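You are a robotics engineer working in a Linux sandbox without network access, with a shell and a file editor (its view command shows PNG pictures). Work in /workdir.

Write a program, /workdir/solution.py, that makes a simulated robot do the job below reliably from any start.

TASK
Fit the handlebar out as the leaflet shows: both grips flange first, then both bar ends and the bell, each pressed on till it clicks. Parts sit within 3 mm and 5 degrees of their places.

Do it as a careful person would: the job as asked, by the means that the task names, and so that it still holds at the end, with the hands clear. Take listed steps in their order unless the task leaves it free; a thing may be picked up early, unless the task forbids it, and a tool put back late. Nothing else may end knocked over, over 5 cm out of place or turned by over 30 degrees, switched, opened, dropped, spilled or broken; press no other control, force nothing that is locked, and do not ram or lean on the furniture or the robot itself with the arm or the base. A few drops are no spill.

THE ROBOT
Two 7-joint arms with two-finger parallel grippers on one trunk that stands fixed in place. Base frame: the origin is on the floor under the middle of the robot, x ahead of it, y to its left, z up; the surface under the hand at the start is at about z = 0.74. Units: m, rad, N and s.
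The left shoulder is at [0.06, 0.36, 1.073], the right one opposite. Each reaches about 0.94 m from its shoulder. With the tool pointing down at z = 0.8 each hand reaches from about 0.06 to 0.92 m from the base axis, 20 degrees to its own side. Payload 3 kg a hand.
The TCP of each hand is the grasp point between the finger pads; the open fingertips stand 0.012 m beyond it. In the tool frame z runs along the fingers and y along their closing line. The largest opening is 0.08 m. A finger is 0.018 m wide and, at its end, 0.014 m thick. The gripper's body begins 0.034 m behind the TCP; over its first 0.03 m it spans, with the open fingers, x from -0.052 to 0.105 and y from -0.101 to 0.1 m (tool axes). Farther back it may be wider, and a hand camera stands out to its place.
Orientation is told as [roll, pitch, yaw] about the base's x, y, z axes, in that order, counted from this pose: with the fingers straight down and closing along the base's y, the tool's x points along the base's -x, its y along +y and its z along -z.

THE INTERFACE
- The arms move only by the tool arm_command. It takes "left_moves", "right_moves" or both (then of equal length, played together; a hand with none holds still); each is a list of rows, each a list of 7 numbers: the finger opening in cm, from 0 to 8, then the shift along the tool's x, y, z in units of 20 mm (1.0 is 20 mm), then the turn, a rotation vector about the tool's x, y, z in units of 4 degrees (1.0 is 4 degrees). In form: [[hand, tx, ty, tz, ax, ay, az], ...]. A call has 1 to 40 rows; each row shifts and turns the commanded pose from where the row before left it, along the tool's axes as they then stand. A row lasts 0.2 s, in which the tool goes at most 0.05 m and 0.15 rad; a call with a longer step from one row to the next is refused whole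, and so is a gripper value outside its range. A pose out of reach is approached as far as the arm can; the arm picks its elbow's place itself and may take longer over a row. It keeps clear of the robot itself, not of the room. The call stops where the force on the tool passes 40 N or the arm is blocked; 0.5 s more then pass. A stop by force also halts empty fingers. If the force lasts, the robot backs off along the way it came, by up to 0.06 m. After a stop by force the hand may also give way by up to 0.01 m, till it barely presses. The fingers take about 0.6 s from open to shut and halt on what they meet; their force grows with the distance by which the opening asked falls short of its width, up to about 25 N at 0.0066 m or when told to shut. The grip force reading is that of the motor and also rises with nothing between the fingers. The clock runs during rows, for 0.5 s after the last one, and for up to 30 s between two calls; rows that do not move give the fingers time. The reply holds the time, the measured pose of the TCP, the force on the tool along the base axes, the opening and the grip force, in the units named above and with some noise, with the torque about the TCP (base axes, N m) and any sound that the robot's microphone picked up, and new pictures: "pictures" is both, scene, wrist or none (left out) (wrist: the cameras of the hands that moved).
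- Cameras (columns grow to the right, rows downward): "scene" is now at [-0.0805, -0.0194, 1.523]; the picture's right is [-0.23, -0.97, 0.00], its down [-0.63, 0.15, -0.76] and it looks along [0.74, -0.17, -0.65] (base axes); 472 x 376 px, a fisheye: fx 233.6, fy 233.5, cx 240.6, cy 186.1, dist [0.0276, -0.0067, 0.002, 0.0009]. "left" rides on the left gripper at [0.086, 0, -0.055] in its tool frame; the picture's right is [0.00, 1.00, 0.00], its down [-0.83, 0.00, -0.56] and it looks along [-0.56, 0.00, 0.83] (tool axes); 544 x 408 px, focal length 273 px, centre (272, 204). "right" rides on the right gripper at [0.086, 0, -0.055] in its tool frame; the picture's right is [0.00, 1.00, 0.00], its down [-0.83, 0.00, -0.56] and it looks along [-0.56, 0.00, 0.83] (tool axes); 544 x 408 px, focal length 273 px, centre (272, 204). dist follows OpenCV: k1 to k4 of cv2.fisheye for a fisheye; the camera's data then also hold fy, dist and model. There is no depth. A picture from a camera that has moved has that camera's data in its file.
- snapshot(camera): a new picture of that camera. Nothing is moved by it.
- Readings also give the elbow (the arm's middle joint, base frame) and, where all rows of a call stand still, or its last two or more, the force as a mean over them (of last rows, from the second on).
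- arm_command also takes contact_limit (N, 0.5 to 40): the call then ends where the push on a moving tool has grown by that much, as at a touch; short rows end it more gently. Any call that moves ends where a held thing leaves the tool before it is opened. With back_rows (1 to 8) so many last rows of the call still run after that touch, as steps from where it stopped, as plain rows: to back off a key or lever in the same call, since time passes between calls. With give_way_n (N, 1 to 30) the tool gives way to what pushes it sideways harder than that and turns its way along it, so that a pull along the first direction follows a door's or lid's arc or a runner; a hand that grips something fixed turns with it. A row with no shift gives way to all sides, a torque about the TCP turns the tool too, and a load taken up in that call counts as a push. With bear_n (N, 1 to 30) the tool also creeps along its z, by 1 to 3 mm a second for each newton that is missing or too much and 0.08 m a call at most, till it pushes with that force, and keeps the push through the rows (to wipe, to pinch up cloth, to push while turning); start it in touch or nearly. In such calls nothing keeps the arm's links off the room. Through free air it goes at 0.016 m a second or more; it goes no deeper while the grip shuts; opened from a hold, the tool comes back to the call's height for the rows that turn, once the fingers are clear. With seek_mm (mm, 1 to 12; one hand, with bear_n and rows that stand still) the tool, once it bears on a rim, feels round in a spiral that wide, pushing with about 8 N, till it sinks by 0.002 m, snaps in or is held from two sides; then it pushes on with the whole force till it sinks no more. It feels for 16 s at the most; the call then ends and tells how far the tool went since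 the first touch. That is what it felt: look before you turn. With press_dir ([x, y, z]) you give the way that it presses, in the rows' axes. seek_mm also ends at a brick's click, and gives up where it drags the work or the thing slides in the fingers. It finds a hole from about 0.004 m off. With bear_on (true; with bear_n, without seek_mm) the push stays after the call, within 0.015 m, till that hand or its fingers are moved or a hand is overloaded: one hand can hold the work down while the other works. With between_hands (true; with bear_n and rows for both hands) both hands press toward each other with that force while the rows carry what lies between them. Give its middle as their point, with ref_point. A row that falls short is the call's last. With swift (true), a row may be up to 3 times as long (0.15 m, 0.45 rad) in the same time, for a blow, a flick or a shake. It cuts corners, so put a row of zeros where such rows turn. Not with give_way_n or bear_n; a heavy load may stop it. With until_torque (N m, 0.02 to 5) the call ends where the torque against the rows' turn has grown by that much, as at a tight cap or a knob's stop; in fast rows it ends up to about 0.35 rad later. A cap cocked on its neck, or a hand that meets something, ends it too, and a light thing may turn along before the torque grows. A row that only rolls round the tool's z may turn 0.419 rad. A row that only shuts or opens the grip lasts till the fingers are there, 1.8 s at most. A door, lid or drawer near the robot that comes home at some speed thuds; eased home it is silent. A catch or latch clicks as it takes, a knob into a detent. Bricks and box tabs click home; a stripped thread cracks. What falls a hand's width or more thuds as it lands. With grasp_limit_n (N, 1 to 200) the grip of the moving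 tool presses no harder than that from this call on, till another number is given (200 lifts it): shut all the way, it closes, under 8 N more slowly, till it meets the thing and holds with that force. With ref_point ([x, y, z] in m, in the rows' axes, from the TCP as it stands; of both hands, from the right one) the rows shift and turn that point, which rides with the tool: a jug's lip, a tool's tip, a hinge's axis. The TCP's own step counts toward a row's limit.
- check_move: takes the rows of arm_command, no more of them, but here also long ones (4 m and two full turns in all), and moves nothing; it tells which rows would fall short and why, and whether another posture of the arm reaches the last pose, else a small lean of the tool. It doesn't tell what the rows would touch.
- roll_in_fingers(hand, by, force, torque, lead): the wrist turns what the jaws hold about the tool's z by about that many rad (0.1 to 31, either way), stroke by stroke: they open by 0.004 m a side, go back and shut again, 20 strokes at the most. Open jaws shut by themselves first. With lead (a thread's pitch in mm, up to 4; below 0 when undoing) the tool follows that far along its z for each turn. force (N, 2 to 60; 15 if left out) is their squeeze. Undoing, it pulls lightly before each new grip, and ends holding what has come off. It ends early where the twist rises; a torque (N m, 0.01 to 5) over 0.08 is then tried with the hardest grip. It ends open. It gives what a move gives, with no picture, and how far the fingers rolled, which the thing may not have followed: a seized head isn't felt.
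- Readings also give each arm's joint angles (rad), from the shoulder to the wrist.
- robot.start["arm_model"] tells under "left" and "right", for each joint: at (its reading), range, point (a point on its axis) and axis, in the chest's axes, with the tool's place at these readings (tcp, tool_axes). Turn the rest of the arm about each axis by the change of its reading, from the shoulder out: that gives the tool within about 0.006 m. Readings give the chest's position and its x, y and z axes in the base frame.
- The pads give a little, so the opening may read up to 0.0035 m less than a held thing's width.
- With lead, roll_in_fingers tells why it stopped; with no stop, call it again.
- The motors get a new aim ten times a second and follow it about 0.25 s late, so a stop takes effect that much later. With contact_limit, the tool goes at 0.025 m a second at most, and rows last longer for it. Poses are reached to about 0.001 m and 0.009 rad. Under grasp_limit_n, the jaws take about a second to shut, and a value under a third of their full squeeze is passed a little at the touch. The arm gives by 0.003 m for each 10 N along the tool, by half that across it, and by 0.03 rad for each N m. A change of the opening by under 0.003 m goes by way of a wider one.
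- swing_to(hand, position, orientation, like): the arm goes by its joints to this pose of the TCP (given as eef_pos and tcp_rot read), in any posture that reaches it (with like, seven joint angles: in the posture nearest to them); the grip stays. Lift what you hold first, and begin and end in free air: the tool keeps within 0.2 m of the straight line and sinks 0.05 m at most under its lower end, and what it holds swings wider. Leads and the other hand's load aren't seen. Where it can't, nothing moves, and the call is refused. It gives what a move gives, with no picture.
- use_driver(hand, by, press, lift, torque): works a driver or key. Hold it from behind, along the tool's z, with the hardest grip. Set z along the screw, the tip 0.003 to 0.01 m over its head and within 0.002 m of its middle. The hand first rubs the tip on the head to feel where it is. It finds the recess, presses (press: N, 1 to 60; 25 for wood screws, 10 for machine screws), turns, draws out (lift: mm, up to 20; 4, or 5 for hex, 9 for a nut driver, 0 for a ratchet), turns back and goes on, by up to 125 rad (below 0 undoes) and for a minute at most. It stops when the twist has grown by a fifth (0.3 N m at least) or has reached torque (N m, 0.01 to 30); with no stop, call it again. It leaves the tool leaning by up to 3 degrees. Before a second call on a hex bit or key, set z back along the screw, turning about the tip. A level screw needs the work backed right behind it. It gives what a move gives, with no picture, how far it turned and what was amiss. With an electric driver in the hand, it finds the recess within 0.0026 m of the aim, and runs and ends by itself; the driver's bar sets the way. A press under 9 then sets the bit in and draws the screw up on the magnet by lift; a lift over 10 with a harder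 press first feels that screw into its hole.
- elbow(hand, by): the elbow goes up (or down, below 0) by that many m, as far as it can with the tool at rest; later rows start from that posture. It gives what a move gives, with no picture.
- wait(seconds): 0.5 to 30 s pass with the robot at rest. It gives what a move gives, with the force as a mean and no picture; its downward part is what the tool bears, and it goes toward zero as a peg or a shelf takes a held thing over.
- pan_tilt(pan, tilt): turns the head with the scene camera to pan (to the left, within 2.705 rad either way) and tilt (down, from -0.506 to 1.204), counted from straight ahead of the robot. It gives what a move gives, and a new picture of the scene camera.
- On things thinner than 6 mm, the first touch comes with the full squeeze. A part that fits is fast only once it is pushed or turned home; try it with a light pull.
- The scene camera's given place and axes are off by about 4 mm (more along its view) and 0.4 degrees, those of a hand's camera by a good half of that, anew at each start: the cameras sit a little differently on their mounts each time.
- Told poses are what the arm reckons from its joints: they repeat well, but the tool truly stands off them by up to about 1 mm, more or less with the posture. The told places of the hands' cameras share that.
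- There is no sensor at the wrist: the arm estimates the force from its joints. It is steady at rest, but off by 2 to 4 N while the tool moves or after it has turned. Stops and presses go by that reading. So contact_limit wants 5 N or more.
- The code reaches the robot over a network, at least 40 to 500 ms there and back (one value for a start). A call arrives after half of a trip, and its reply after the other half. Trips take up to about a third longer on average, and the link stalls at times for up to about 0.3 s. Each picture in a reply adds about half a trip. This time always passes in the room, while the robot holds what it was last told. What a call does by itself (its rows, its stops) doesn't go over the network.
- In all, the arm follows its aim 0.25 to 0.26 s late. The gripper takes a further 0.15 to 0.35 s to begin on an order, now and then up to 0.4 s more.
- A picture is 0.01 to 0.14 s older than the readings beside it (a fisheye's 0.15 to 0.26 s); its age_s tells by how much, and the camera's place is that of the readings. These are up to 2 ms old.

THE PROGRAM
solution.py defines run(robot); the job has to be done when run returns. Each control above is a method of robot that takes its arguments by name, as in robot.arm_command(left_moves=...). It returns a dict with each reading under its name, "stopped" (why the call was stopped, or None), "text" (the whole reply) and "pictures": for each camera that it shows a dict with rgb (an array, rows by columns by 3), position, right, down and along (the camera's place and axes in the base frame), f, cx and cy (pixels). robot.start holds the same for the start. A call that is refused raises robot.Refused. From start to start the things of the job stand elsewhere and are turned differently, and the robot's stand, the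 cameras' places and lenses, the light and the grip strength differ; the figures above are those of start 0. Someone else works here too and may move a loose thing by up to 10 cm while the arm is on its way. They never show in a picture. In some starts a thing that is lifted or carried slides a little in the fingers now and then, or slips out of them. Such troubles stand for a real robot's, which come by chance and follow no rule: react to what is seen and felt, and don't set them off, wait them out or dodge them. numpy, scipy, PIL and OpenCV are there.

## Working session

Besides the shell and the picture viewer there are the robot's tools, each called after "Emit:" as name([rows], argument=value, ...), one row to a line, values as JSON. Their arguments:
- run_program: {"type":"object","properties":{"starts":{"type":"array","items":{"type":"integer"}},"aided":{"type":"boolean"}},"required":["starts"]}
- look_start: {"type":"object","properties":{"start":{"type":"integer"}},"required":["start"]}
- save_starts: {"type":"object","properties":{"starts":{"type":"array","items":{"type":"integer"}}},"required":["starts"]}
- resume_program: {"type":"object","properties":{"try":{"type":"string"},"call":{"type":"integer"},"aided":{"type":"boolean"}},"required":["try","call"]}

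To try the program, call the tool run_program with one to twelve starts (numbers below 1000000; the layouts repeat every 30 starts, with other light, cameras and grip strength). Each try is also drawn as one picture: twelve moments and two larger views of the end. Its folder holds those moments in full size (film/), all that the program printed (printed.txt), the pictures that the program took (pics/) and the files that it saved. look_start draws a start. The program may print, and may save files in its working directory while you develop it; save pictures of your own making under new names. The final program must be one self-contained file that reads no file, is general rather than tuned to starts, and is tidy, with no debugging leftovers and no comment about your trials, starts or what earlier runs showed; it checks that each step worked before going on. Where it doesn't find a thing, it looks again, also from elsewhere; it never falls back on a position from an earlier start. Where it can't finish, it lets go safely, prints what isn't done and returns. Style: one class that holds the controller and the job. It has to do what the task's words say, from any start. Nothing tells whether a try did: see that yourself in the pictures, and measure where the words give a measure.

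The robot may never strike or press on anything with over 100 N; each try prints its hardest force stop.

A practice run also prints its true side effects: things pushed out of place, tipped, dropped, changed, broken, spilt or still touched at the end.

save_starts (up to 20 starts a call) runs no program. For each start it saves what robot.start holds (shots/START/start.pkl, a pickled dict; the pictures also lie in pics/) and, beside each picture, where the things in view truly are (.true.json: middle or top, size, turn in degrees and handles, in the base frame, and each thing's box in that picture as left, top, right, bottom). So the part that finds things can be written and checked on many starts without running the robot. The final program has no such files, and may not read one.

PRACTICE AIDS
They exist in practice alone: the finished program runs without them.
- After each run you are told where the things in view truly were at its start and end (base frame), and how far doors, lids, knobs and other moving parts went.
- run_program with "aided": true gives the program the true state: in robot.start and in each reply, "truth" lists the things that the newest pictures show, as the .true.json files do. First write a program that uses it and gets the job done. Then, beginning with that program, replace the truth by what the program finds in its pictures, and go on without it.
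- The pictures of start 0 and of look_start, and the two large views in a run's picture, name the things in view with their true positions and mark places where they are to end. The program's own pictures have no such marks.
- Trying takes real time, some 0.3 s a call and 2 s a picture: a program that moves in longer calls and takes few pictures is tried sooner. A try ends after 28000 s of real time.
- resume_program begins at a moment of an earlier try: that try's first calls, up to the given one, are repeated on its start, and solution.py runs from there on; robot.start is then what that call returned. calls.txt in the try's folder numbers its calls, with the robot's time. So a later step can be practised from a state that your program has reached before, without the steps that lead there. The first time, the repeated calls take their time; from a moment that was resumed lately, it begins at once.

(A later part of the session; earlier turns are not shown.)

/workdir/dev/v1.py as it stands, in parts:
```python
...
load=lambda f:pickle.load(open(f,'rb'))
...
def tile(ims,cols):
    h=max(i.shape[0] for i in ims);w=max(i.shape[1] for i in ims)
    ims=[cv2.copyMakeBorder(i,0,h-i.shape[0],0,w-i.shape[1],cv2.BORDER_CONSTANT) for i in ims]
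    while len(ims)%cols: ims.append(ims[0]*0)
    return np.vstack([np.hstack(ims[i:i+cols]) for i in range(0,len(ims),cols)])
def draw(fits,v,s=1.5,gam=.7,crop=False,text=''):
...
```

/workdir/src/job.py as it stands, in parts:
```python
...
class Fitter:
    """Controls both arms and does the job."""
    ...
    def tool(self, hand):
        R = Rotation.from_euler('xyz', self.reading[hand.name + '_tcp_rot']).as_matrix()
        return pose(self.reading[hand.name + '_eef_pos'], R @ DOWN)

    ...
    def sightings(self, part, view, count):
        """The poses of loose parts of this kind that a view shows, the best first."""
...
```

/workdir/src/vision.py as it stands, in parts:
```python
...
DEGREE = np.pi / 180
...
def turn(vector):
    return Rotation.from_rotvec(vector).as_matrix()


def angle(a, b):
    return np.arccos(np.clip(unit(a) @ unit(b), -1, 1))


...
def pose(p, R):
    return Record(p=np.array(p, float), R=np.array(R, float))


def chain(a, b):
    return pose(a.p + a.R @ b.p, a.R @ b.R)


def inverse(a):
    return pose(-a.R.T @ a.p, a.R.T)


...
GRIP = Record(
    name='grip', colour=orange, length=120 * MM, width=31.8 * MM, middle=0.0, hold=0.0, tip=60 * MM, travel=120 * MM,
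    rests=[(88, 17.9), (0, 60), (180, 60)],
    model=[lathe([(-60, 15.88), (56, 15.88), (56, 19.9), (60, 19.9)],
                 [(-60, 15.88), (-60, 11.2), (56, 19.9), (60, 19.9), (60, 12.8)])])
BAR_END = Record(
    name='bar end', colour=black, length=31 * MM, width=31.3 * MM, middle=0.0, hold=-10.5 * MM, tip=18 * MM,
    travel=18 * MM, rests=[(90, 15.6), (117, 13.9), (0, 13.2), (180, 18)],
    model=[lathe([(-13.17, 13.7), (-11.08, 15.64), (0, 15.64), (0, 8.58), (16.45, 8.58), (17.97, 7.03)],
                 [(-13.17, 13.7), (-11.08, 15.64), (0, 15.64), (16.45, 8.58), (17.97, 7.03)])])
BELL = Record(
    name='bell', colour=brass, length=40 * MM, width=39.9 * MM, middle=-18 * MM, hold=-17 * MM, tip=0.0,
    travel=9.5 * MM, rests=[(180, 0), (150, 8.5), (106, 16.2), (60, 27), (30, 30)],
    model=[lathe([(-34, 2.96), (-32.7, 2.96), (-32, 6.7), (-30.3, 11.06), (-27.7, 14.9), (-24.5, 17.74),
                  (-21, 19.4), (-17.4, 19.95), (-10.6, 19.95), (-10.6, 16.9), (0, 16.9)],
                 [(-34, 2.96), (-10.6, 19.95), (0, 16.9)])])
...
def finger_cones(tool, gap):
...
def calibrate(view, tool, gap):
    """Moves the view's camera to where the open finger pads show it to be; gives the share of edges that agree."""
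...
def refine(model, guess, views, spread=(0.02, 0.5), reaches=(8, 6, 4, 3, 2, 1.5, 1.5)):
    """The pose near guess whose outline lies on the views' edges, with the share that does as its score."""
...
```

```bash
cd /workdir; ls runs src; cut -c1-260 runs/009_start0/printed.txt | head -130
```

```text
runs:
002_start1
004_start0
005_start0
006_start0
007_start0
007_start13
007_start3
008_start0
009_start0

src:
job.py
shim.py
vision.py
#1 t1 l n4 pic [ 599.8  200.4 1111.3] [-0.2 14.6 -0.3] F [-0.2, -0.1, 0.9] g80.1  
#2 t4 r n7 pic [ 600.4 -200.4 1111.4] [ 0.  14.3  0.1] F [0.7, 1.4, 0.4] g80.1  
  = find_bar (1.3s) [625.3 -19.6 878.8] [-0.4 -0.2 -0.2] s0.76
  = sightings (0.4s) grip: [486.2 149.4 774.5] t90.1 y-90.2 s0.90; [ 486.1 -183.4  775.7] t87.7 y90.2 s0.53 T grip [486. 150. 775.] t90 | grip [ 486. -190.  775.] t90
  = sightings (0.4s) grip: [484.4 150.3 777.8] t91.6 y-90.6 s0.90; [ 484.3 -189.5  773.8] t90.2 y90.0 s0.86 T grip [486. 150. 775.] t90 | grip [ 486. -190.  775.] t90
  = sightings (0.2s) bell: [416.2  38.9 753.6] t176.6 y-124.2 s0.88 T bell [417.  40. 768.] t0
  = sightings (0.2s) bell: [414.5  39.2 754.4] t178.8 y-124.3 s0.77 T bell [417.  40. 768.] t0
  = sightings (0.4s) bar end: [485.8 301.4 769. ] t90.0 y-89.9 s0.71; [ 479.2 -146.3  770.8] t95.0 y-97.9 s0.49; [645.7  18.7 767.5] t116.7 y29.1 s0.39 T end [486. 298. 775.] t90 | end [ 486. -337.  775.] t90
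  = sightings (0.4s) bar end: [ 483.9 -341.8  770.6] t90.0 y89.9 s0.74; [645.9 -68.5 768.7] t115.2 y152.3 s0.55; [ 500.  -152.1  770.7] t94.5 y2.2 s0.43 T end [486. 298. 775.] t90 | end [ 486. -337.  775.] t90
  = survey (1.9s) grip [484.4 150.3 777.8] t91.6 y-90.6 s0.90; grip [ 484.3 -189.5  773.8] t90.2 y90.0 s0.86; bell [414.5  39.2 754.4] t178.8 y-124.3 s0.77; bar end [485.8 301.4 769. ] t90.0 y-89.9 s0.71; bar end [ 483.9 -341.8  770.6] t90.0 y89.9 s0.74; bar e
#3 t10 r n11 [ 399.7 -400.  1052.2] [ 0.2 -0.1  0.1] F [1.7, 2.7, 1.6] g80.1  
#4 t12 l n10 pic [484.6 149.8 958. ] [0.  0.1 0. ] F [0.1, -0.2, 0.4] g80.1  
  = sightings (0.2s) grip: [487.  149.2 773.5] t89.8 y-90.3 s0.87 T grip [486. 150. 775.] t90 | grip [ 486. -190.  775.] t90
  = find (0.2s) [487.  149.2 773.5] t89.8 y-90.3 s0.87
  = plan (1.5s) left held [ 0. -0. -0.] t90.0 y180.0 cost 0.01 grasp [487.  149.2 773.5] t179.8 y-90.3 yaw -90 tool [625.8 130.8 877.7] t179.6 y-90.2 yaw -90
#6 t19 l n20 pic [486.6 149.3 818.8] [ -0.1  -0.2 -90.3] F [5.0, 0.7, -8.1] g80.1  
#7 t20 l n3 [486.6 147.7 807.3] [  0.    0.3 -90.2] F [5.4, 1.6, -8.2] g44.0  
#8 t22 l n8 L8 [486.6 148.  774.8] [  0.    0.3 -90.3] F [-1.2, -1.7, 0.6] g44.0  
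#9 t23 l n1 pic [486.6 148.2 774.8] [  0.    0.3 -90.2] F [-0.7, -1.5, 0.6] g44.0  
#10 t24 l n1 [486.6 148.1 774.8] [  0.    0.3 -90.2] F [-0.8, -1.5, 0.3] g44.0  
#11 t26 l n4 [485.9 147.8 774.7] [ -0.1   0.3 -90.2] F [-3.5, -1.1, 0.8] g30.5  
#12 t27 l n3 [486.6 147.8 805.1] [  0.    0.3 -90.3] F [0.2, -0.8, -1.1] g30.2  
#13 t30 l n14 pic [680.8 130.9 924.5] [  0.   -0.2 -90.3] F [-0.4, -0.4, -1.4] g30.2  
  = see_held (0.0s) 0.4 [-0.1  1.4 -0.1] t90.7 y180.0 s0.69 world [682.2 130.8 924.6] t89.1 y-90.3 T grip [681. 133. 924.] t91 | grip [ 486. -190.  775.] t90
#14 t32 l n5 pic [570.8 131.1 925.2] [ -0.1  -0.2 -90.2] F [-0.5, -1.7, -0.3] g30.2  
  = see_held (0.0s) 0.8 [0.  1.  0.4] t90.6 y-179.9 s0.70 world [571.8 131.1 924.8] t89.3 y-90.3 T grip [571. 133. 925.] t90 | grip [ 486. -190.  775.] t90
  = see_bar (0.3s) [625.4 -19.9 877.6] [-0.2 -0.2 -0.1] s0.79 T handlebar [625. -20. 828.] t0
#15 t34 l n7 [624.3 257.4 924.9] [  0.    0.5 -89.9] F [-0.7, -0.3, -0.9] g30.2  
#16 t36 l n4 [624.9 257.9 876.9] [  0.1   0.6 -89.9] F [-0.3, -0.7, 1.1] g30.2  
#17 t36 l n1 pic [624.8 257.9 876.8] [  0.    0.6 -89.9] F [0.1, -0.2, 0.7] g30.2  
  = see_held (0.0s) 0.4 [-0.1  1.3  0.2] t90.5 y-180.0 s0.68 world [626.1 257.8 876.6] t90.1 y-89.9 T grip [625. 260. 877.] t90 | grip [ 486. -190.  775.] t90
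#18 t39 l n9 L7 [624.9 245.1 876.7] [  0.    0.6 -89.9] F [-1.0, -0.3, -1.5] g30.2  
#19 t41 l n28 L9 [625.  217.5 876.8] [  0.    0.6 -89.9] F [0.8, -0.9, 0.5] g30.2 stopped in row 9 (left hand): the force on the tool changed by as much as was asked; the commanded pose now lies on the row's line, as far along as the tool got ["stopped in row 
#20 t43 l n3 [624.8 216.7 876.8] [  0.    0.6 -89.9] F [0.9, -0.2, 0.3] g30.2  
#21 t44 l n3 [624.6 215.8 876.8] [  0.    0.5 -89.9] F [0.3, -0.1, 1.4] g30.2  
#22 t45 l n3 [625.1 213.4 876.4] [  0.    0.6 -89.9] F [-1.0, 0.0, -0.2] g30.2  
#23 t46 l n3 [624.8 212.5 876.7] [  0.    0.5 -89.9] F [-0.7, 0.8, 0.1] g30.2  
#24 t48 l n3 [625.3 210.3 876.6] [  0.    0.6 -89.9] F [0.0, -1.2, 0.0] g30.2  
#25 t49 l n3 [625.  209.3 876.8] [  0.    0.5 -89.9] F [-0.3, 0.2, -0.1] g30.2  
#26 t50 l n3 [624.7 208.2 876.6] [  0.    0.5 -89.9] F [0.3, -0.2, 0.1] g30.2  
#27 t51 l n3 [625.3 205.8 876.6] [  0.    0.6 -89.9] F [0.2, 0.2, 0.4] g30.2  
#28 t52 l n3 [624.9 204.8 876.9] [  0.    0.5 -89.9] F [2.0, 0.4, 1.0] g30.2  
#29 t54 l n3 [624.4 202.9 876.7] [  0.    0.6 -89.9] F [-0.5, -0.5, -0.1] g30.2  
#30 t55 l n3 [625.4 201.9 876.8] [  0.    0.6 -89.9] F [0.4, -0.3, -0.6] g30.2  
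#31 t56 l n3 [625.1 200.5 876.7] [  0.    0.6 -89.9] F [0.6, 0.5, 0.2] g30.2  
#32 t59 l n12 [625.1 257.5 876.6] [ -0.1   0.1 -89.9] F [0.0, -0.1, -0.5] g30.2  
#33 t62 l n10 pic [680.6 130.4 925.8] [  0.1   0.1 -90.3] F [-0.2, -1.3, -1.4] g30.2  
  = see_held (0.0s) 0.7 [0.4 1.1 0.1] t90.9 y-180.0 s0.71 world [681.7 130.8 925.7] t89.3 y-90.3 T grip [681. 132. 926.] t90 | grip [ 486. -190.  775.] t90
#34 t63 l n5 pic [570.2 131.3 925.5] [  0.    0.1 -90.2] F [0.5, -1.7, 0.1] g30.2  
  = see_held (0.0s) 0.9 [-0.4  1.4 -0.2] t90.8 y-179.9 s0.69 world [571.6 130.9 925.7] t89.3 y-90.3 T grip [570. 133. 926.] t90 | grip [ 486. -190.  775.] t90
  = see_bar (0.3s) [625.3 -20.1 877.7] [-0.1 -0.2 -0.3] s0.82 T handlebar [625. -20. 828.] t0
#35 t66 l n7 [626.6 258.9 925.3] [  0.    0.5 -90.3] F [0.5, -0.1, -0.2] g30.2  
#36 t67 l n4 [625.9 257.9 876.7] [  0.    0.6 -90.3] F [0.9, -1.2, 0.3] g30.2  
#37 t68 l n1 pic [625.7 257.9 876.8] [  0.    0.6 -90.3] F [1.2, -1.1, 0.4] g30.2  
  = see_held (0.0s) 0.4 [-0.1  1.2  0.2] t90.9 y-180.0 s0.70 world [626.9 257.8 876.6] t89.7 y-90.3 T grip [626. 260. 877.] t90 | grip [ 486. -190.  775.] t90
#38 t70 l n9 L7 [625.6 245.8 876.3] [  0.    0.6 -90.3] F [-0.8, 1.2, -0.7] g30.2  
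#39 t76 l n28 L9 [625.  133.4 878. ] [  0.    0.6 -90.3] F [0.1, -1.2, -2.0] g30.2  
#40 t78 l n3 [624.9 131.9 878.5] [  0.    0.6 -90.3] F [-0.9, -1.2, -1.6] g30.2  
#41 t79 l n3 [625.  130.9 878.3] [  0.    0.6 -90.3] F [-1.0, 0.4, -1.3] g30.2  
#42 t80 l n3 [624.8 130.1 878.6] [  0.    0.7 -90.2] F [-1.2, 2.9, 0.2] g30.2  
#43 t82 l n3 [625.  129.4 878.8] [  0.    0.8 -90.2] F [-0.9, 4.0, -0.1] g30.2  ['heard: snap']
#44 t82 l n1 [624.9 129.3 878.9] [  0.    0.9 -90.2] F [-0.8, -1.6, -3.9] g30.2  
#45 t84 l n4 [625.2 129.1 879.6] [  0.    0.9 -90.2] F [-0.6, -0.8, -0.4] g52.1  
#46 t86 l n4 [625.  128.9 920.2] [  0.1   0.9 -90.2] F [-0.5, -0.9, -0.6] g52.1  
#47 t89 l n15 [ 400.8  400.9 1053.4] [-0.4 -0.1 -0.1] F [-5.1, -0.4, 6.5] g52.1  
#48 t92 r n12 pic [ 484.  -188.4  957.4] [0. 0. 0.] F [0.8, 1.1, -1.2] g80.1  
  = sightings (0.2s) grip: [ 484.8 -189.6  773.6] t89.9 y90.4 s0.84 T grip [625. 134. 875.] t91 | grip [ 486. -190.  775.] t90
  = find (0.3s) [ 484.8 -189.6  773.6] t89.9 y90.4 s0.84
  = plan (1.5s) right held [ 0. -0. -0.] t90.0 y180.0 cost 0.01 grasp [ 484.8 -189.6  773.6] t179.9 y90.4 yaw 90 tool [ 624.6 -170.5  878. ] t179.9 y-90.3 yaw 90
#50 t99 r n20 pic [ 484.4 -188.7  818.5] [-0.1 -0.2 90.3] F [0.4, -0.5, 3.5] g80.1  
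#51 t100 r n3 [ 484.9 -188.8  807.3] [ 0.   0.3 90.3] F [1.4, 0.6, 4.1] g44.0  
#52 t102 r n8 L8 [ 485.4 -188.6  775.4] [ 0.   0.3 90.3] F [0.2, -0.7, -0.3] g44.0  
#53 t103 r n1 pic [ 485.4 -188.6  775.4] [ 0.   0.3 90.3] F [1.1, -0.6, 0.2] g44.0  
#54 t104 r n1 [ 485.4 -188.6  775.4] [ 0.   0.3 90.3] F [1.0, -0.5, 0.3] g44.0  
#55 t106 r n4 [ 484.8 -188.5  774.4] [ 0.   0.4 90.3] F [-0.3, -0.2, 1.2] g30.5  
#56 t108 r n3 [ 485.1 -188.3  804.6] [ 0.1  0.4 90.3] F [1.0, -0.8, -0.1] g30.2  
#57 t111 r n10 pic [ 569.6 -169.7  924.5] [-0.2  0.3 89.9] F [-0.8, -0.1, -2.5] g30.2  
  = see_held (0.0s) 0.4 [ 0.6 -0.3 -0.8] t89.9 y179.9 s0.74 world [ 569.9 -170.3  925.3] t90.4 y90.0 T grip [624. 134. 875.] t91 | grip [ 570. -171.  925.] t90
#58 t113 r n5 pic [ 679.1 -170.1  924.7] [-0.1  0.4 89.9] F [0.2, -1.8, 0.1] g30.2  
  = see_held (0.0s) 0.4 [ 0.5 -0.5 -0.7] t90.3 y180.0 s0.67 world [ 679.6 -170.6  925.4] t90.1 y89.9 T grip [624. 134. 875.] t91 | grip [ 680. -171.  925.] t90
  = see_bar (0.4s) [623.1 -19.4 876.6] [-1.  -0.2  0.1] s0.76 T handlebar [624. -19. 829.] t1
#59 t115 r n7 [ 622.7 -295.8  924.6] [ 0.1  1.2 89.9] F [1.5, -0.3, -0.8] g30.2  
#60 t116 r n3 [ 622.4 -296.   879.4] [ 0.   1.3 90. ] F [1.6, 0.4, 0.4] g30.2  
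#61 t117 r n1 [ 622.5 -295.8  880.6] [ 0.1  1.3 89.9] F [0.9, 0.3, -0.3] g30.2  
#62 t118 r n1 pic [ 622.5 -295.8  880.4] [ 0.1  1.3 89.9] F [1.2, 0.3, -0.6] g30.2  
  = see_held (0.0s) 0.5 [ 0.9 -0.7 -0.8] t89.9 y179.9 s0.77 world [ 623.2 -296.6  881.2] t91.3 y90.0 T grip [624. 134. 875.] t91 | grip [ 623. -297.  881.] t89
#63 t120 r n9 L7 [ 622.9 -283.3  879.9] [ 0.1  1.3 90. ] F [-0.2, 0.2, -2.3] g30.2  
#64 t127 r n28 L9 [ 623.  -171.6  878.4] [ 0.1  1.3 89.9] F [0.1, -2.2, 1.1] g30.2  
#65 t128 r n3 [ 623.1 -169.9  878.4] [ 0.1  1.3 90. ] F [0.4, -3.6, 0.8] g30.2  
#66 t129 r n3 [ 622.7 -169.7  878.5] [ 0.1  1.3 89.9] F [1.0, -4.2, 0.1] g30.2  
#67 t130 r n3 [ 622.9 -168.7  878.7] [ 0.1  1.3 90. ] F [0.7, -5.9, 1.9] g30.2  ['heard: snap']
#68 t131 r n1 [ 622.7 -168.8  878.5] [ 0.   1.3 89.9] F [0.4, -5.7, 2.8] g30.2  
#69 t133 r n4 [ 622.8 -168.9  878.5] [ 0.1  1.3 90. ] F [0.5, -1.6, 0.4] g52.1  
#70 t135 r n4 [ 622.  -166.8  917.6] [ 0.   1.3 89.9] F [-0.9, -1.0, 1.4] g52.1  
#71 t139 r n15 [ 400.5 -398.4 1051.7] [0.2 0.2 0.2] F [-0.7, 0.9, -2.5] g52.1  
#72 t142 l n9 pic [486.8 302.  958.5] [-0.3  0.  -0.3] F [-6.0, -1.8, 7.6] g52.1  
  = sightings (0.4s) bar end: [485.6 299.4 773. ] t90.1 y-90.2 s0.70; [619.5  36.9 769.6] t96.5 y-100.9 s0.33; [634.2 151.8 770.4] t84.6 y-36.1 s0.31 T end [485. 297. 776.] t89 | end [ 484. -337.  775.] t90
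  = find (0.5s) [485.6 299.4 773. ] t90.1 y-90.2 s0.70
  = plan (0.3s) left held [-10.5   0.    0. ] t90.0 y180.0 cost 1.12 grasp [485.6 309.9 773.1] t179.9 y89.8 yaw -90 tool [622.7 201.5 872.7] t179.0 y-89.9 yaw -90
#74 t148 l n20 pic [486.1 309.8 818.7] [  0.    0.1 -90.5] F [0.2, -0.3, -0.9] g80.1  
#75 t149 l n3 [486.3 308.4 808.5] [  0.1   0.6 -90.4] F [-0.4, 0.0, -0.4] g43.1  
#76 t151 l n8 L8 [486.1 309.4 777. ] [  0.1   0.6 -90.4] F [0.1, 0.4, -1.4] g43.1  
#77 t152 l n1 pic [486.1 309.4 777.2] [  0.1   0.6 -90.4] F [0.2, 0.2, -0.7] g43.1  
#78 t153 l n1 [486.1 309.4 777.2] [  0.1   0.6 -90.4] F [0.3, 0.1, -0.7] g43.1  
#79 t154 l n1 [486.9 309.1 776.2] [  0.1   0.6 -90.4] F [-0.3, 0.6, -1.1] g43.1  
#80 t156 l n4 [484.6 309.3 775.2] [ -0.2   0.6 -90.4] F [-3.6, -0.2, -0.6] g30.5  
#81 t157 l n3 [486.6 309.5 805.7] [  0.    0.6 -90.5] F [-0.6, -1.6, -0.7] g30.2  
#82 t161 l n17 pic [678.6 130.6 920.9] [  0.1  -1.3 -90.2] F [-0.6, -0.5, -1.5] g30.2  
  = see_held (0.0s) 0.7 [-10.2   1.2  -1.1] t90.7 y179.8 s0.76 world [679.7 120.4 922.3] t88.0 y-90.0 T end [679. 119. 922.] t92 | end [ 484. -337.  776.] t89
#83 t162 l n5 pic [567.4 130.9 920.7] [ -0.1  -1.3 -90.1] F [-0.8, 0.0, -1.4] g30.2  
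  = see_held (0.0s) 0.5 [-10.1   1.6  -1.4] t90.7 y179.8 s0.73 world [569.  120.8 922.3] t88.0 y-90.0 T end [568. 119. 922.] t92 | end [ 484. -337.  776.] t89
  = see_bar (0.5s) [624.5 -20.  877.5] [-0.1 -0.1 -0.3] s0.74 T handlebar [624. -20. 828.] t0
#84 t165 l n6 [624.8 225.7 920.5] [  0.2   0.5 -90.4] F [-0.9, -1.0, -1.0] g30.2  
#85 t166 l n3 [624.9 225.4 876. ] [  0.2   0.5 -90.4] F [-0.5, 0.3, -0.2] g30.2  
#86 t167 l n1 pic [624.8 225.5 876.4] [  0.2   0.5 -90.4] F [0.2, 0.4, -0.2] g30.2  
  = see_held (0.0s) 0.2 [-10.    1.5  -1.6] t90.9 y179.8 s0.72 world [626.2 215.5 877.9] t89.6 y-90.2 T end [625. 214. 877.] t90 | end [ 484. -337.  776.] t89
#87 t169 l n9 L7 [624.5 213.9 876.4] [  0.2   0.5 -90.4] F [-0.2, 1.9, -0.6] g30.2  
#88 t170 l n3 L9 [624.6 206.9 876.8] [  0.2   0.4 -90.4] F [-0.8, 7.2, 2.1] g30.2  
#89 t172 l n3 [624.9 206.3 877.3] [  0.2   0.4 -90.3] F [-0.7, 8.3, 2.7] g30.2  
#90 t173 l n3 [625.4 205.5 877.6] [  0.2   0.4 -90.3] F [-1.8, 10.2, 3.7] g30.2  
#91 t174 l n3 [625.7 205.  877.6] [  0.2   0.4 -90.2] F [-1.0, 12.0, 5.4] g30.2  
#92 t175 l n3 [625.6 204.8 878.3] [  0.2   0.4 -90.2] F [-2.0, 14.2, 5.2] g30.2  
#93 t177 l n6 [625.2 226.3 875.7] [  0.2   0.5 -90.4] F [-0.1, 0.2, 0.4] g30.2  
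#94 t180 l n9 pic [680.4 130.6 923.5] [ -0.1   0.6 -90.4] F [0.2, -1.1, -0.2] g30.2  
  = see_held (0.0s) 0.6 [-10.2   1.2  -1.2] t90.7 y179.9 s0.76 world [681.5 120.4 924.6] t89.9 y-90.3 T end [680. 119. 924.] t90 | end [ 484. -337.  776.] t89
#95 t181 l n5 pic [570.1 131.7 924.3] [ -0.1   0.6 -90.5] F [-1.0, -0.1, 0.1] g30.2  
  = see_held (0.0s) 0.2 [-10.1   1.2  -1.4] t90.7 y179.9 s0.77 world [571.2 121.5 925.6] t89.9 y-90.4 T end [570. 120. 925.] t90 | end [ 484. -337.  776.] t89
  = see_bar (0.5s) [624.2 -19.7 877.3] [-0.1 -0.2 -0.3] s0.74 T handlebar [624. -20. 828.] t0
#96 t184 l n6 [624.7 226.3 923.8] [ -0.2   0.6 -90.4] F [-0.7, -0.4, 0.4] g30.2  
#97 t185 l n4 [624.4 226.9 875.7] [ -0.1   0.6 -90.5] F [-0.7, -0.4, -0.2] g30.2  
```

View /workdir/runs/009_start0/film.png

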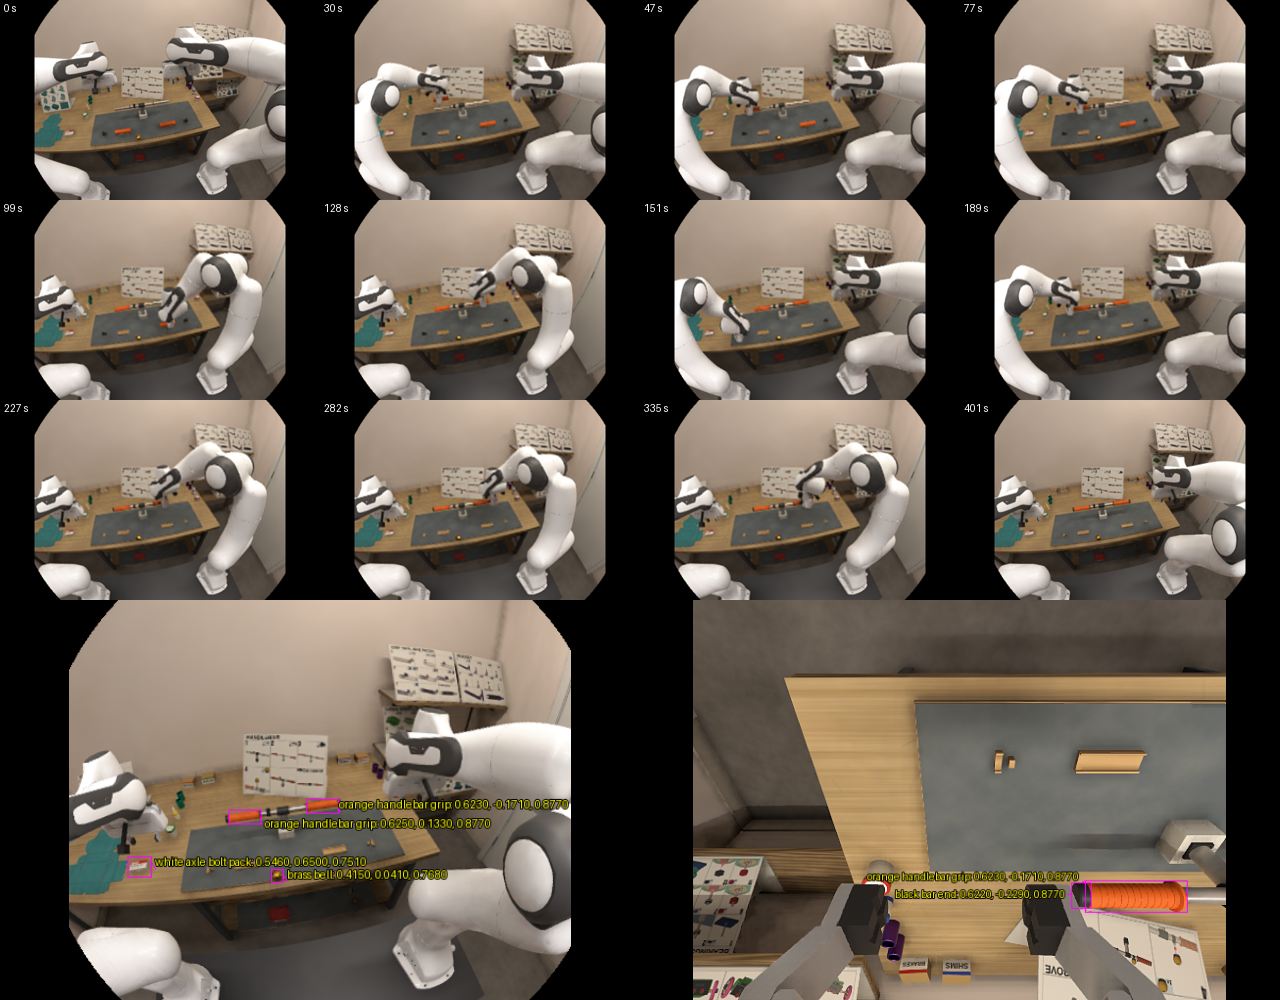

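```bash
cd /workdir; cut -c1-170 runs/009_start0/printed.txt | sed -n '131,290p' | grep -v "see_held\| pic " 
```

```text
#99 t188 l n9 L7 [624.5 214.8 876.1] [ -0.1   0.5 -90.4] F [1.0, 1.9, 1.3] g30.2  
#100 t190 l n3 L9 [625.2 207.4 876. ] [ -0.1   0.5 -90.4] F [-0.4, 5.7, 0.7] g30.2  
#101 t191 l n3 [624.9 207.1 876. ] [ -0.1   0.5 -90.3] F [-0.7, 6.3, 1.1] g30.2  
#102 t192 l n3 [625.3 206.4 876.5] [ -0.1   0.5 -90.3] F [-1.8, 9.4, 2.5] g30.2  
#103 t193 l n3 [625.3 205.6 877. ] [ -0.1   0.5 -90.3] F [-1.8, 10.4, 2.7] g30.2  
#104 t194 l n3 [625.3 205.2 877.3] [ -0.1   0.5 -90.3] F [-1.6, 11.2, 3.0] g30.2  
#105 t196 l n3 [625.5 204.7 877.3] [ -0.1   0.5 -90.2] F [-2.0, 14.0, 4.1] g30.2  
#106 t197 l n3 [625.7 201.9 877.3] [ -0.1   0.5 -90.2] F [-1.0, 11.7, 2.7] g30.2  
#107 t198 l n3 [625.3 200.5 877.3] [ -0.1   0.5 -90.2] F [-1.9, 11.3, 3.1] g30.2  ['heard: snap']
#108 t199 l n1 [625.8 200.8 876.9] [ -0.1   0.5 -90.5] F [0.3, -0.3, -3.0] g30.2  
#109 t201 l n4 [625.9 201.9 876.7] [ -0.1   0.5 -90.5] F [0.1, -0.6, -1.1] g51.2  
#110 t202 l n4 [625.3 202.  916.8] [ -0.1   0.5 -90.5] F [0.4, -1.7, -1.3] g51.2  
#111 t206 l n15 [ 400.9  402.  1052.1] [-0.3 -0.1 -0.1] F [-4.3, -1.2, 6.3] g51.2  
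  = sightings (0.4s) bar end: [ 483.8 -338.9  771.3] t89.4 y90.0 s0.75; [623.4 -83.8 768.8] t118.4 y24.5 s0.36; [ 496.7 -219.8  771.1] t85.9 y23.7 s0.32 T end [626. 190. 
  = find (0.5s) [ 483.8 -338.9  771.3] t89.4 y90.0 s0.75
  = plan (0.3s) right held [-10.5   0.    0. ] t90.0 y180.0 cost 1.13 grasp [ 483.8 -349.4  771.2] t179.4 y90.0 yaw 90 tool [ 623.2 -240.6  877.5] t179.9 y-90.3 yaw 90
#115 t216 r n3 [ 483.6 -348.5  807. ] [-0.3  1.1 89.5] F [-1.5, -0.1, 2.0] g43.1  
#116 t218 r n8 L8 [ 484.  -348.5  775.5] [-0.3  1.1 89.5] F [1.3, 0.0, 0.3] g43.1  
#118 t220 r n1 [ 483.9 -348.6  775.3] [-0.3  1.  89.5] F [0.5, -0.5, 0.4] g43.1  
#119 t220 r n1 [ 483.8 -349.7  776.4] [-0.3  1.  89.5] F [-0.3, -0.8, 0.6] g43.1  
#120 t222 r n4 [ 483.  -349.6  776.2] [-0.1  1.  89.6] F [-2.7, -0.9, 1.2] g30.5  
#121 t224 r n3 [ 484.6 -349.5  806.2] [ 0.   1.1 89.6] F [0.6, -1.7, -0.2] g30.2  
  = see_bar (0.6s) [623.4 -21.3 876.3] [-0.3 -0.2 -0.4] s0.75 T handlebar [624. -20. 828.] t0
#124 t231 r n6 [ 621.3 -265.5  923.4] [ 0.3  1.1 90. ] F [0.7, 0.4, 0.5] g30.2  
#125 t232 r n4 [ 620.9 -265.4  876.1] [-0.2  1.2 90. ] F [2.1, -1.5, -0.1] g30.2  
#126 t233 r n1 [ 621.  -265.4  877.1] [-0.2  1.3 90. ] F [2.3, -1.2, -0.1] g30.2  
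#127 t234 r n1 [ 620.8 -266.6  878.3] [-0.2  1.2 90. ] F [0.0, -1.1, 0.5] g30.2  
#129 t237 r n9 L7 [ 621.4 -255.1  878.1] [-0.2  1.2 90. ] F [0.5, -2.2, 0.5] g30.2  
#130 t238 r n3 L9 [ 621.6 -247.7  878.3] [-0.2  1.2 89.8] F [0.7, -7.0, 1.5] g30.2  
#131 t240 r n3 [ 621.9 -247.   878.8] [-0.2  1.2 89.8] F [0.8, -7.6, 1.7] g30.2  
#132 t241 r n3 [ 621.8 -246.7  879.1] [-0.2  1.2 89.7] F [0.9, -8.6, 3.0] g30.2  
#133 t242 r n3 [ 622.3 -245.9  879.2] [-0.3  1.2 89.7] F [2.1, -10.0, 2.7] g30.2  
#134 t243 r n3 [ 622.3 -245.4  879.2] [-0.3  1.2 89.6] F [1.9, -12.2, 3.5] g30.2  
#135 t244 r n3 [ 622.3 -245.   879.4] [-0.3  1.2 89.5] F [1.9, -14.4, 4.4] g30.2  
#136 t246 r n6 [ 620.8 -266.9  877.6] [-0.2  1.3 90. ] F [0.1, 0.0, -0.6] g30.2  
  = see_bar (0.6s) [623.5 -21.1 876.4] [-0.3 -0.2 -0.5] s0.75 T handlebar [624. -20. 828.] t0
#139 t254 r n6 [ 621.1 -266.   923.1] [ 0.1  1.4 90. ] F [-1.7, 0.3, 0.3] g30.2  
#140 t255 r n4 [ 620.9 -265.8  875.4] [ 0.   1.3 90. ] F [0.9, 0.3, -1.1] g30.2  
#141 t256 r n1 [ 621.1 -265.7  876.5] [ 0.1  1.4 90. ] F [0.0, 1.4, -0.5] g30.2  
#142 t257 r n1 [ 621.  -265.9  877.7] [ 0.1  1.4 90. ] F [-0.4, 1.5, 0.6] g30.2  
#144 t260 r n9 L7 [ 620.7 -254.4  878.2] [ 0.   1.3 90. ] F [0.8, -4.4, 1.0] g30.2  
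#145 t261 r n3 L9 [ 621.2 -247.3  878.8] [ 0.   1.3 89.9] F [0.7, -7.3, 2.7] g30.2  
#146 t262 r n3 [ 621.9 -246.6  878.9] [ 0.   1.3 89.8] F [0.5, -7.7, 3.5] g30.2  
#147 t264 r n3 [ 621.5 -245.9  879.7] [ 0.   1.3 89.7] F [0.1, -9.6, 3.6] g30.2  
#148 t265 r n3 [ 621.7 -245.6  879.7] [ 0.   1.3 89.7] F [0.0, -11.1, 4.5] g30.2  
#149 t266 r n3 [ 622.  -244.8  879.7] [ 0.   1.3 89.6] F [1.4, -13.3, 3.6] g30.2  
#150 t267 r n3 [ 621.9 -244.3  880.1] [ 0.   1.3 89.6] F [0.7, -15.3, 3.3] g30.2  
#151 t269 r n6 [ 621.2 -266.3  877.3] [ 0.1  1.3 90. ] F [-0.2, 0.0, -1.5] g30.2  
  = see_bar (0.5s) [623.4 -21.  876.5] [-0.3 -0.2 -0.7] s0.75 T handlebar [624. -20. 828.] t0
#154 t276 r n6 [ 620.  -265.3  923.6] [ 0.   1.3 89.6] F [0.5, -0.2, -0.6] g30.2  
#155 t278 r n4 [ 619.7 -265.9  876. ] [ 0.   1.3 89.6] F [-1.3, 0.6, 0.4] g30.2  
#156 t279 r n1 [ 619.7 -265.9  877. ] [ 0.   1.3 89.6] F [0.6, 0.7, -0.2] g30.2  
#158 t282 r n9 L7 [ 620.3 -254.   877.6] [-0.1  1.3 89.5] F [0.0, -4.3, 2.3] g30.2  
#159 t283 r n3 L9 [ 621.  -247.3  878.1] [-0.1  1.3 89.4] F [0.0, -5.6, 0.7] g30.2  
#160 t284 r n3 [ 620.9 -246.8  878.3] [-0.1  1.3 89.4] F [0.4, -7.9, 1.6] g30.2  
#161 t286 r n3 [ 621.  -246.2  879. ] [-0.1  1.3 89.3] F [0.9, -10.1, 2.2] g30.2  
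#162 t287 r n3 [ 622.  -245.5  879. ] [-0.1  1.2 89.3] F [1.1, -13.0, 3.5] g30.2  
#163 t288 r n3 [ 621.8 -245.2  879.2] [-0.2  1.2 89.2] F [1.3, -14.2, 3.7] g30.2  
#164 t290 r n6 [ 620.3 -266.8  877. ] [ 0.   1.3 89.6] F [-1.5, 1.4, -1.8] g30.2  
  = see_bar (0.5s) [623.2 -20.8 876.8] [-0.2  0.1 -0.6] s0.76 T handlebar [624. -19. 828.] t0
#167 t296 r n6 [ 620.  -266.2  923.4] [-0.1  1.3 89.6] F [0.5, 2.2, -0.3] g30.2  
#168 t298 r n4 [ 619.4 -266.7  875.8] [ 0.   1.3 89.6] F [-1.1, 0.6, 0.3] g30.2  
#169 t298 r n1 [ 620.8 -266.2  876.8] [ 0.   1.3 89.6] F [-0.5, 1.8, -1.7] g30.2  
#170 t299 r n1 [ 619.4 -265.8  878.2] [ 0.   1.3 89.6] F [-0.7, 1.8, -0.8] g30.2  
#172 t302 r n9 L7 [ 620.5 -253.9  878.1] [-0.1  1.3 89.5] F [0.3, -4.7, -0.5] g30.2  
#173 t304 r n3 L9 [ 620.7 -247.4  878.5] [-0.1  1.3 89.5] F [0.3, -4.5, 1.4] g30.2  
#174 t305 r n3 [ 620.6 -246.7  878.8] [-0.1  1.3 89.4] F [1.0, -7.7, 1.6] g30.2  
#175 t306 r n3 [ 620.9 -246.   879.4] [-0.1  1.3 89.3] F [0.0, -9.3, 2.1] g30.2  
#176 t307 r n3 [ 621.3 -245.2  879.4] [-0.2  1.2 89.2] F [1.2, -11.9, 3.1] g30.2  
#177 t308 r n3 [ 621.1 -244.9  879.5] [-0.2  1.2 89.2] F [1.0, -13.2, 3.1] g30.2  
#178 t310 r n3 [ 621.4 -244.4  880.1] [-0.2  1.2 89.1] F [0.3, -14.5, 2.8] g30.2  
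#179 t312 r n6 [ 619.7 -265.9  877.7] [ 0.   1.3 89.6] F [0.1, -0.3, -1.8] g30.2  
right bar end: the right bar end did not click
  = sightings (0.5s) bar end: [ 619.8 -255.5  767.7] t90.0 y89.3 s0.84; [637.5 -51.7 770. ] t86.1 y91.8 s0.47; [590.6  -3.5 769.2] t117.0 y141.6 s0.28 T end [627. 190. 87
  = find (0.6s) [ 619.8 -255.5  767.7] t90.0 y89.3 s0.84
  = plan (0.3s) right held [-9.9  0.   3.6] t70.0 y180.0 cost 5.94 grasp [ 619.7 -266.   767.7] t160.0 y89.3 yaw 89 tool [ 620.9 -241.7  877.6] t160.2 y89.4 yaw 89
#183 t323 r n3 [ 619.9 -278.1  795.6] [  0.1 -20.   89.4] F [-1.4, 0.6, -0.5] g43.7  
#184 t325 r n8 L8 [ 620.9 -267.3  766.4] [  0.  -20.   89.4] F [0.5, -0.4, 1.5] g43.4  
#186 t327 r n1 [ 621.1 -267.1  766.4] [  0. -20.  90.] F [-0.1, 0.3, 3.9] g43.7  
#187 t328 r n1 [ 621.2 -266.4  766.7] [  0.  -20.   89.9] F [-0.3, 0.4, 0.1] g43.7  
#188 t329 r n1 [ 621.1 -266.1  767.6] [  0.  -20.   89.9] F [0.6, -1.0, 1.3] g43.7  
#189 t331 r n4 [ 620.3 -265.8  767.6] [  0.  -20.   89.9] F [1.1, -0.4, 0.0] g30.5  
#190 t332 r n3 [ 620.4 -276.3  795.6] [  0.1 -20.   89.9] F [0.5, 0.8, -0.7] g30.5  
  = see_bar (0.9s) [623.4 -20.8 876.5] [-0.1  0.  -0.8] s0.76 T handlebar [624. -19. 828.] t0
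#193 t340 r n6 [ 618.7 -267.6  923.4] [ -0.2 -20.5  89.6] F [0.1, 0.3, 2.7] g30.5  
#194 t341 r n4 [ 619.  -267.6  875.1] [ -0.3 -20.5  89.6] F [1.2, -0.1, 0.0] g30.5  
#195 t342 r n1 [ 619.3 -266.3  876.3] [ -0.2 -20.5  89.6] F [1.5, -0.7, 0.0] g30.5  
#197 t345 r n9 L7 [ 620.3 -254.5  877.1] [ -0.3 -20.5  89.6] F [-0.2, -1.7, 1.5] g30.5  
#198 t346 r n3 L9 [ 620.6 -247.4  877.5] [ -0.3 -20.5  89.5] F [0.9, -7.1, 1.3] g30.5  
#199 t348 r n3 [ 620.9 -246.7  878. ] [ -0.3 -20.5  89.4] F [-0.2, -10.8, 2.3] g30.5  
#200 t349 r n3 [ 620.8 -246.3  878.2] [ -0.4 -20.5  89.3] F [0.2, -12.2, 2.9] g30.5  
#201 t350 r n3 [ 621.1 -245.8  878.7] [ -0.4 -20.5  89.3] F [1.0, -12.3, 3.9] g30.5  
#202 t351 r n3 [ 621.2 -245.1  879.1] [ -0.4 -20.5  89.2] F [0.7, -13.3, 4.6] g30.5  
#203 t352 r n3 [ 621.4 -244.6  879.4] [ -0.5 -20.5  89.2] F [0.9, -15.9, 6.0] g30.5  
#204 t354 r n6 [ 619.3 -266.   876.1] [ -0.2 -20.5  89.6] F [0.9, 0.8, 0.9] g30.5  
  = see_bar (0.9s) [623.3 -20.4 876.5] [-0.1 -0.  -0.7] s0.82 T handlebar [624. -19. 828.] t0
#207 t362 r n6 [ 619.3 -266.3  923.3] [  0.1 -20.6  89.5] F [0.2, 0.0, -0.4] g30.5  
#208 t363 r n4 [ 619.1 -266.8  874.8] [  0.1 -20.7  89.5] F [-1.2, -0.5, 0.4] g30.5  
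#209 t364 r n1 [ 619.2 -266.7  875.8] [  0.2 -20.7  89.5] F [-0.8, -0.7, 1.3] g30.5  
#210 t365 r n1 [ 619.1 -265.4  876.9] [  0.1 -20.7  89.5] F [-1.1, -1.0, 1.4] g30.5  
#212 t368 r n9 L7 [ 619.6 -254.   877.5] [  0.1 -20.7  89.5] F [0.3, -4.9, -1.0] g30.5  
#213 t369 r n3 L9 [ 620.3 -246.8  878.5] [  0.  -20.7  89.3] F [0.3, -5.7, 1.0] g30.5  
#214 t370 r n3 [ 620.7 -246.4  878.7] [  0.  -20.7  89.3] F [0.7, -7.5, 1.9] g30.5  
#215 t372 r n3 [ 621.2 -245.9  879.1] [  0.  -20.7  89.3] F [0.6, -8.8, 2.1] g30.5  
#216 t373 r n3 [ 621.1 -245.   879.4] [ -0.1 -20.7  89.2] F [1.6, -10.8, 1.7] g30.5  
#217 t374 r n3 [ 621.7 -244.5  879.9] [ -0.1 -20.7  89.2] F [1.0, -12.6, 2.1] g30.5  
#218 t375 r n3 [ 621.6 -244.2  879.9] [ -0.1 -20.7  89.1] F [2.0, -14.0, 2.4] g30.5  
#219 t376 r n3 [ 621.6 -240.7  880. ] [ -0.1 -20.6  89.3] F [2.4, -12.8, 4.0] g30.5  ['heard: snap']
#220 t377 r n1 [ 621.1 -241.1  878.6] [  0.1 -20.7  89.3] F [-0.4, -1.4, 1.2] g30.5  
#221 t379 r n4 [ 621.3 -241.2  878.4] [  0.  -20.7  89.4] F [-1.0, 1.5, 0.0] g51.5  
#222 t380 r n4 [ 620.5 -255.1  916.1] [  0.  -20.7  89.3] F [1.3, 2.3, 1.5] g51.5  
#223 t384 r n17 [ 399.7 -401.  1050.9] [ 0.1  0.  -0.1] F [1.4, 4.2, -4.4] g51.5  
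  = sightings (0.4s) bell: [411.6  41.9 782.2] t13.6 y137.1 s0.82; [780.6 475.5 763.5] t153.1 y86.2 s0.51 T bell [415.  41. 768.] t0
  = find (0.4s) [411.6  41.9 782.2] t13.6 y137.1 s0.82
  !! plan: there is no way to take hold of the bell
```

```bash
cd /workdir/dev; cat > v2.py <<'EOF'
import sys,os,glob,types
_src=open('/workdir/src/vision.py').read()+open('/workdir/src/job.py').read()
exec(compile(_src,'sol','exec'))
_t=open('/workdir/dev/v1.py').read().split('\n',2)[2]
exec(_t)
PARTS={p.name:p for p in(GRIP,BAR_END,BELL)}
def V(run,n):
    d=load(glob.glob(f'/workdir/runs/{run}*/v{n:03d}.pkl')[0] if isinstance(n,int) else n); v=Record(**d); v.image=np.float32(v.rgb); v.fingers=v.blocks=finger_cones(v.tool,v.gap); return v
def fmt(a):
    z=a.R[:,2]; return f"{(a.p*1000).round(1)} t{angle(z,Z)/DEGREE:.1f} y{np.arctan2(z[1],z[0])/DEGREE:.1f}"+(f" s{a.score:.2f}" if hasattr(a,'score') else '')
def fitter(v):
    st=load('/workdir/shots/0/start.pkl'); F=Fitter(Record(start=st)); F.bar=v.bar; F.floor=v.floor
    for p,d in zip(F.sites,v.done): p.done=d
    return F
def out(ims,cols): cv2.imwrite('/workdir/tmp/m.png',tile(ims,cols))
EOF
cat > t9.py <<'EOF'
from v2 import *
for n in(4,6,9,72,74,224,48,50,53):
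    v=V('009',n); c=v.camera; q=calibrate(v,v.tool,v.gap); print(n,v.hand,round(v.gap,4),round(q,2),v.tool.R.T@(v.camera.p-c.p)*1000,Rotation.from_matrix(v.tool.R.T@v.camera.R@c.R.T@v.tool.R).as_rotvec(degrees=True),'cam',v.tool.R.T@(c.p-v.tool.p)*1000)
ims=[]
for n,part in((14,GRIP),(58,GRIP),(83,BAR_END)):
    v=V('009',n); f=refine(part.model,chain(v.tool,v.held),[v],(.005,.1)); print(n,fmt(chain(inverse(v.tool),f)),f.score); ims.append(draw([(part.model,f)],v,crop=520))
v=V('009',224); F=fitter(v); f=F.sightings(BELL,v,1)[0]; ims.append(draw([(BELL.model,f)],v,crop=520,text=fmt(f)))
f=refine(BELL.model,pose([.415,.041,.752],turn(np.pi*Y)),[v]); ims.append(draw([(BELL.model,f)],v,crop=520,text=fmt(f))); ims.append(cv2.resize(v.rgb[120:230,215:325,::-1],(520,520),interpolation=cv2.INTER_CUBIC))
out(ims,3)
EOF
python t9.py
```

```text
4 left 0.0801 1.0 [ 0.11 -0.23 -0.3 ] [-0.03  0.03 -0.06] cam [ 88.12   0.43 -51.6 ]
6 left 0.0801 0.99 [ 1.53 -1.16 -0.13] [-0.07  0.06  0.09] cam [ 86.7    1.67 -51.8 ]
9 left 0.044 1.0 [ 1.3  -1.02 -0.01] [-0.02  0.05  0.03] cam [ 87.04   1.47 -51.76]
72 left 0.0521 1.0 [ 0.14 -0.23 -0.47] [-0.02  0.04 -0.04] cam [ 88.01   0.63 -51.46]
74 left 0.0801 0.99 [ 0.65 -0.94 -0.28] [-0.04  0.05  0.04] cam [ 87.52   1.53 -51.59]
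224 left 0.0801 1.0 [ 0.   -0.1  -0.39] [-0.    0.05 -0.03] cam [ 88.22   0.38 -51.49]
48 right 0.0801 0.99 [-0.28  0.26  0.25] [0.04 0.03 0.02] cam [ 85.81   1.57 -51.33]
50 right 0.0801 0.99 [-0.03  0.64  0.42] [ 0.06  0.04 -0.04] cam [ 85.65   1.11 -51.38]
53 right 0.044 0.93 [0.31 0.61 0.36] [ 0.07  0.01 -0.05] cam [ 85.44   1.21 -51.22]
14 [0.  1.  0.4] t90.6 y-179.9 0.69542277
58 [ 0.5 -0.5 -0.7] t90.3 y180.0 0.67234236
83 [-10.1   1.6  -1.4] t90.7 y179.8 0.7324097
```

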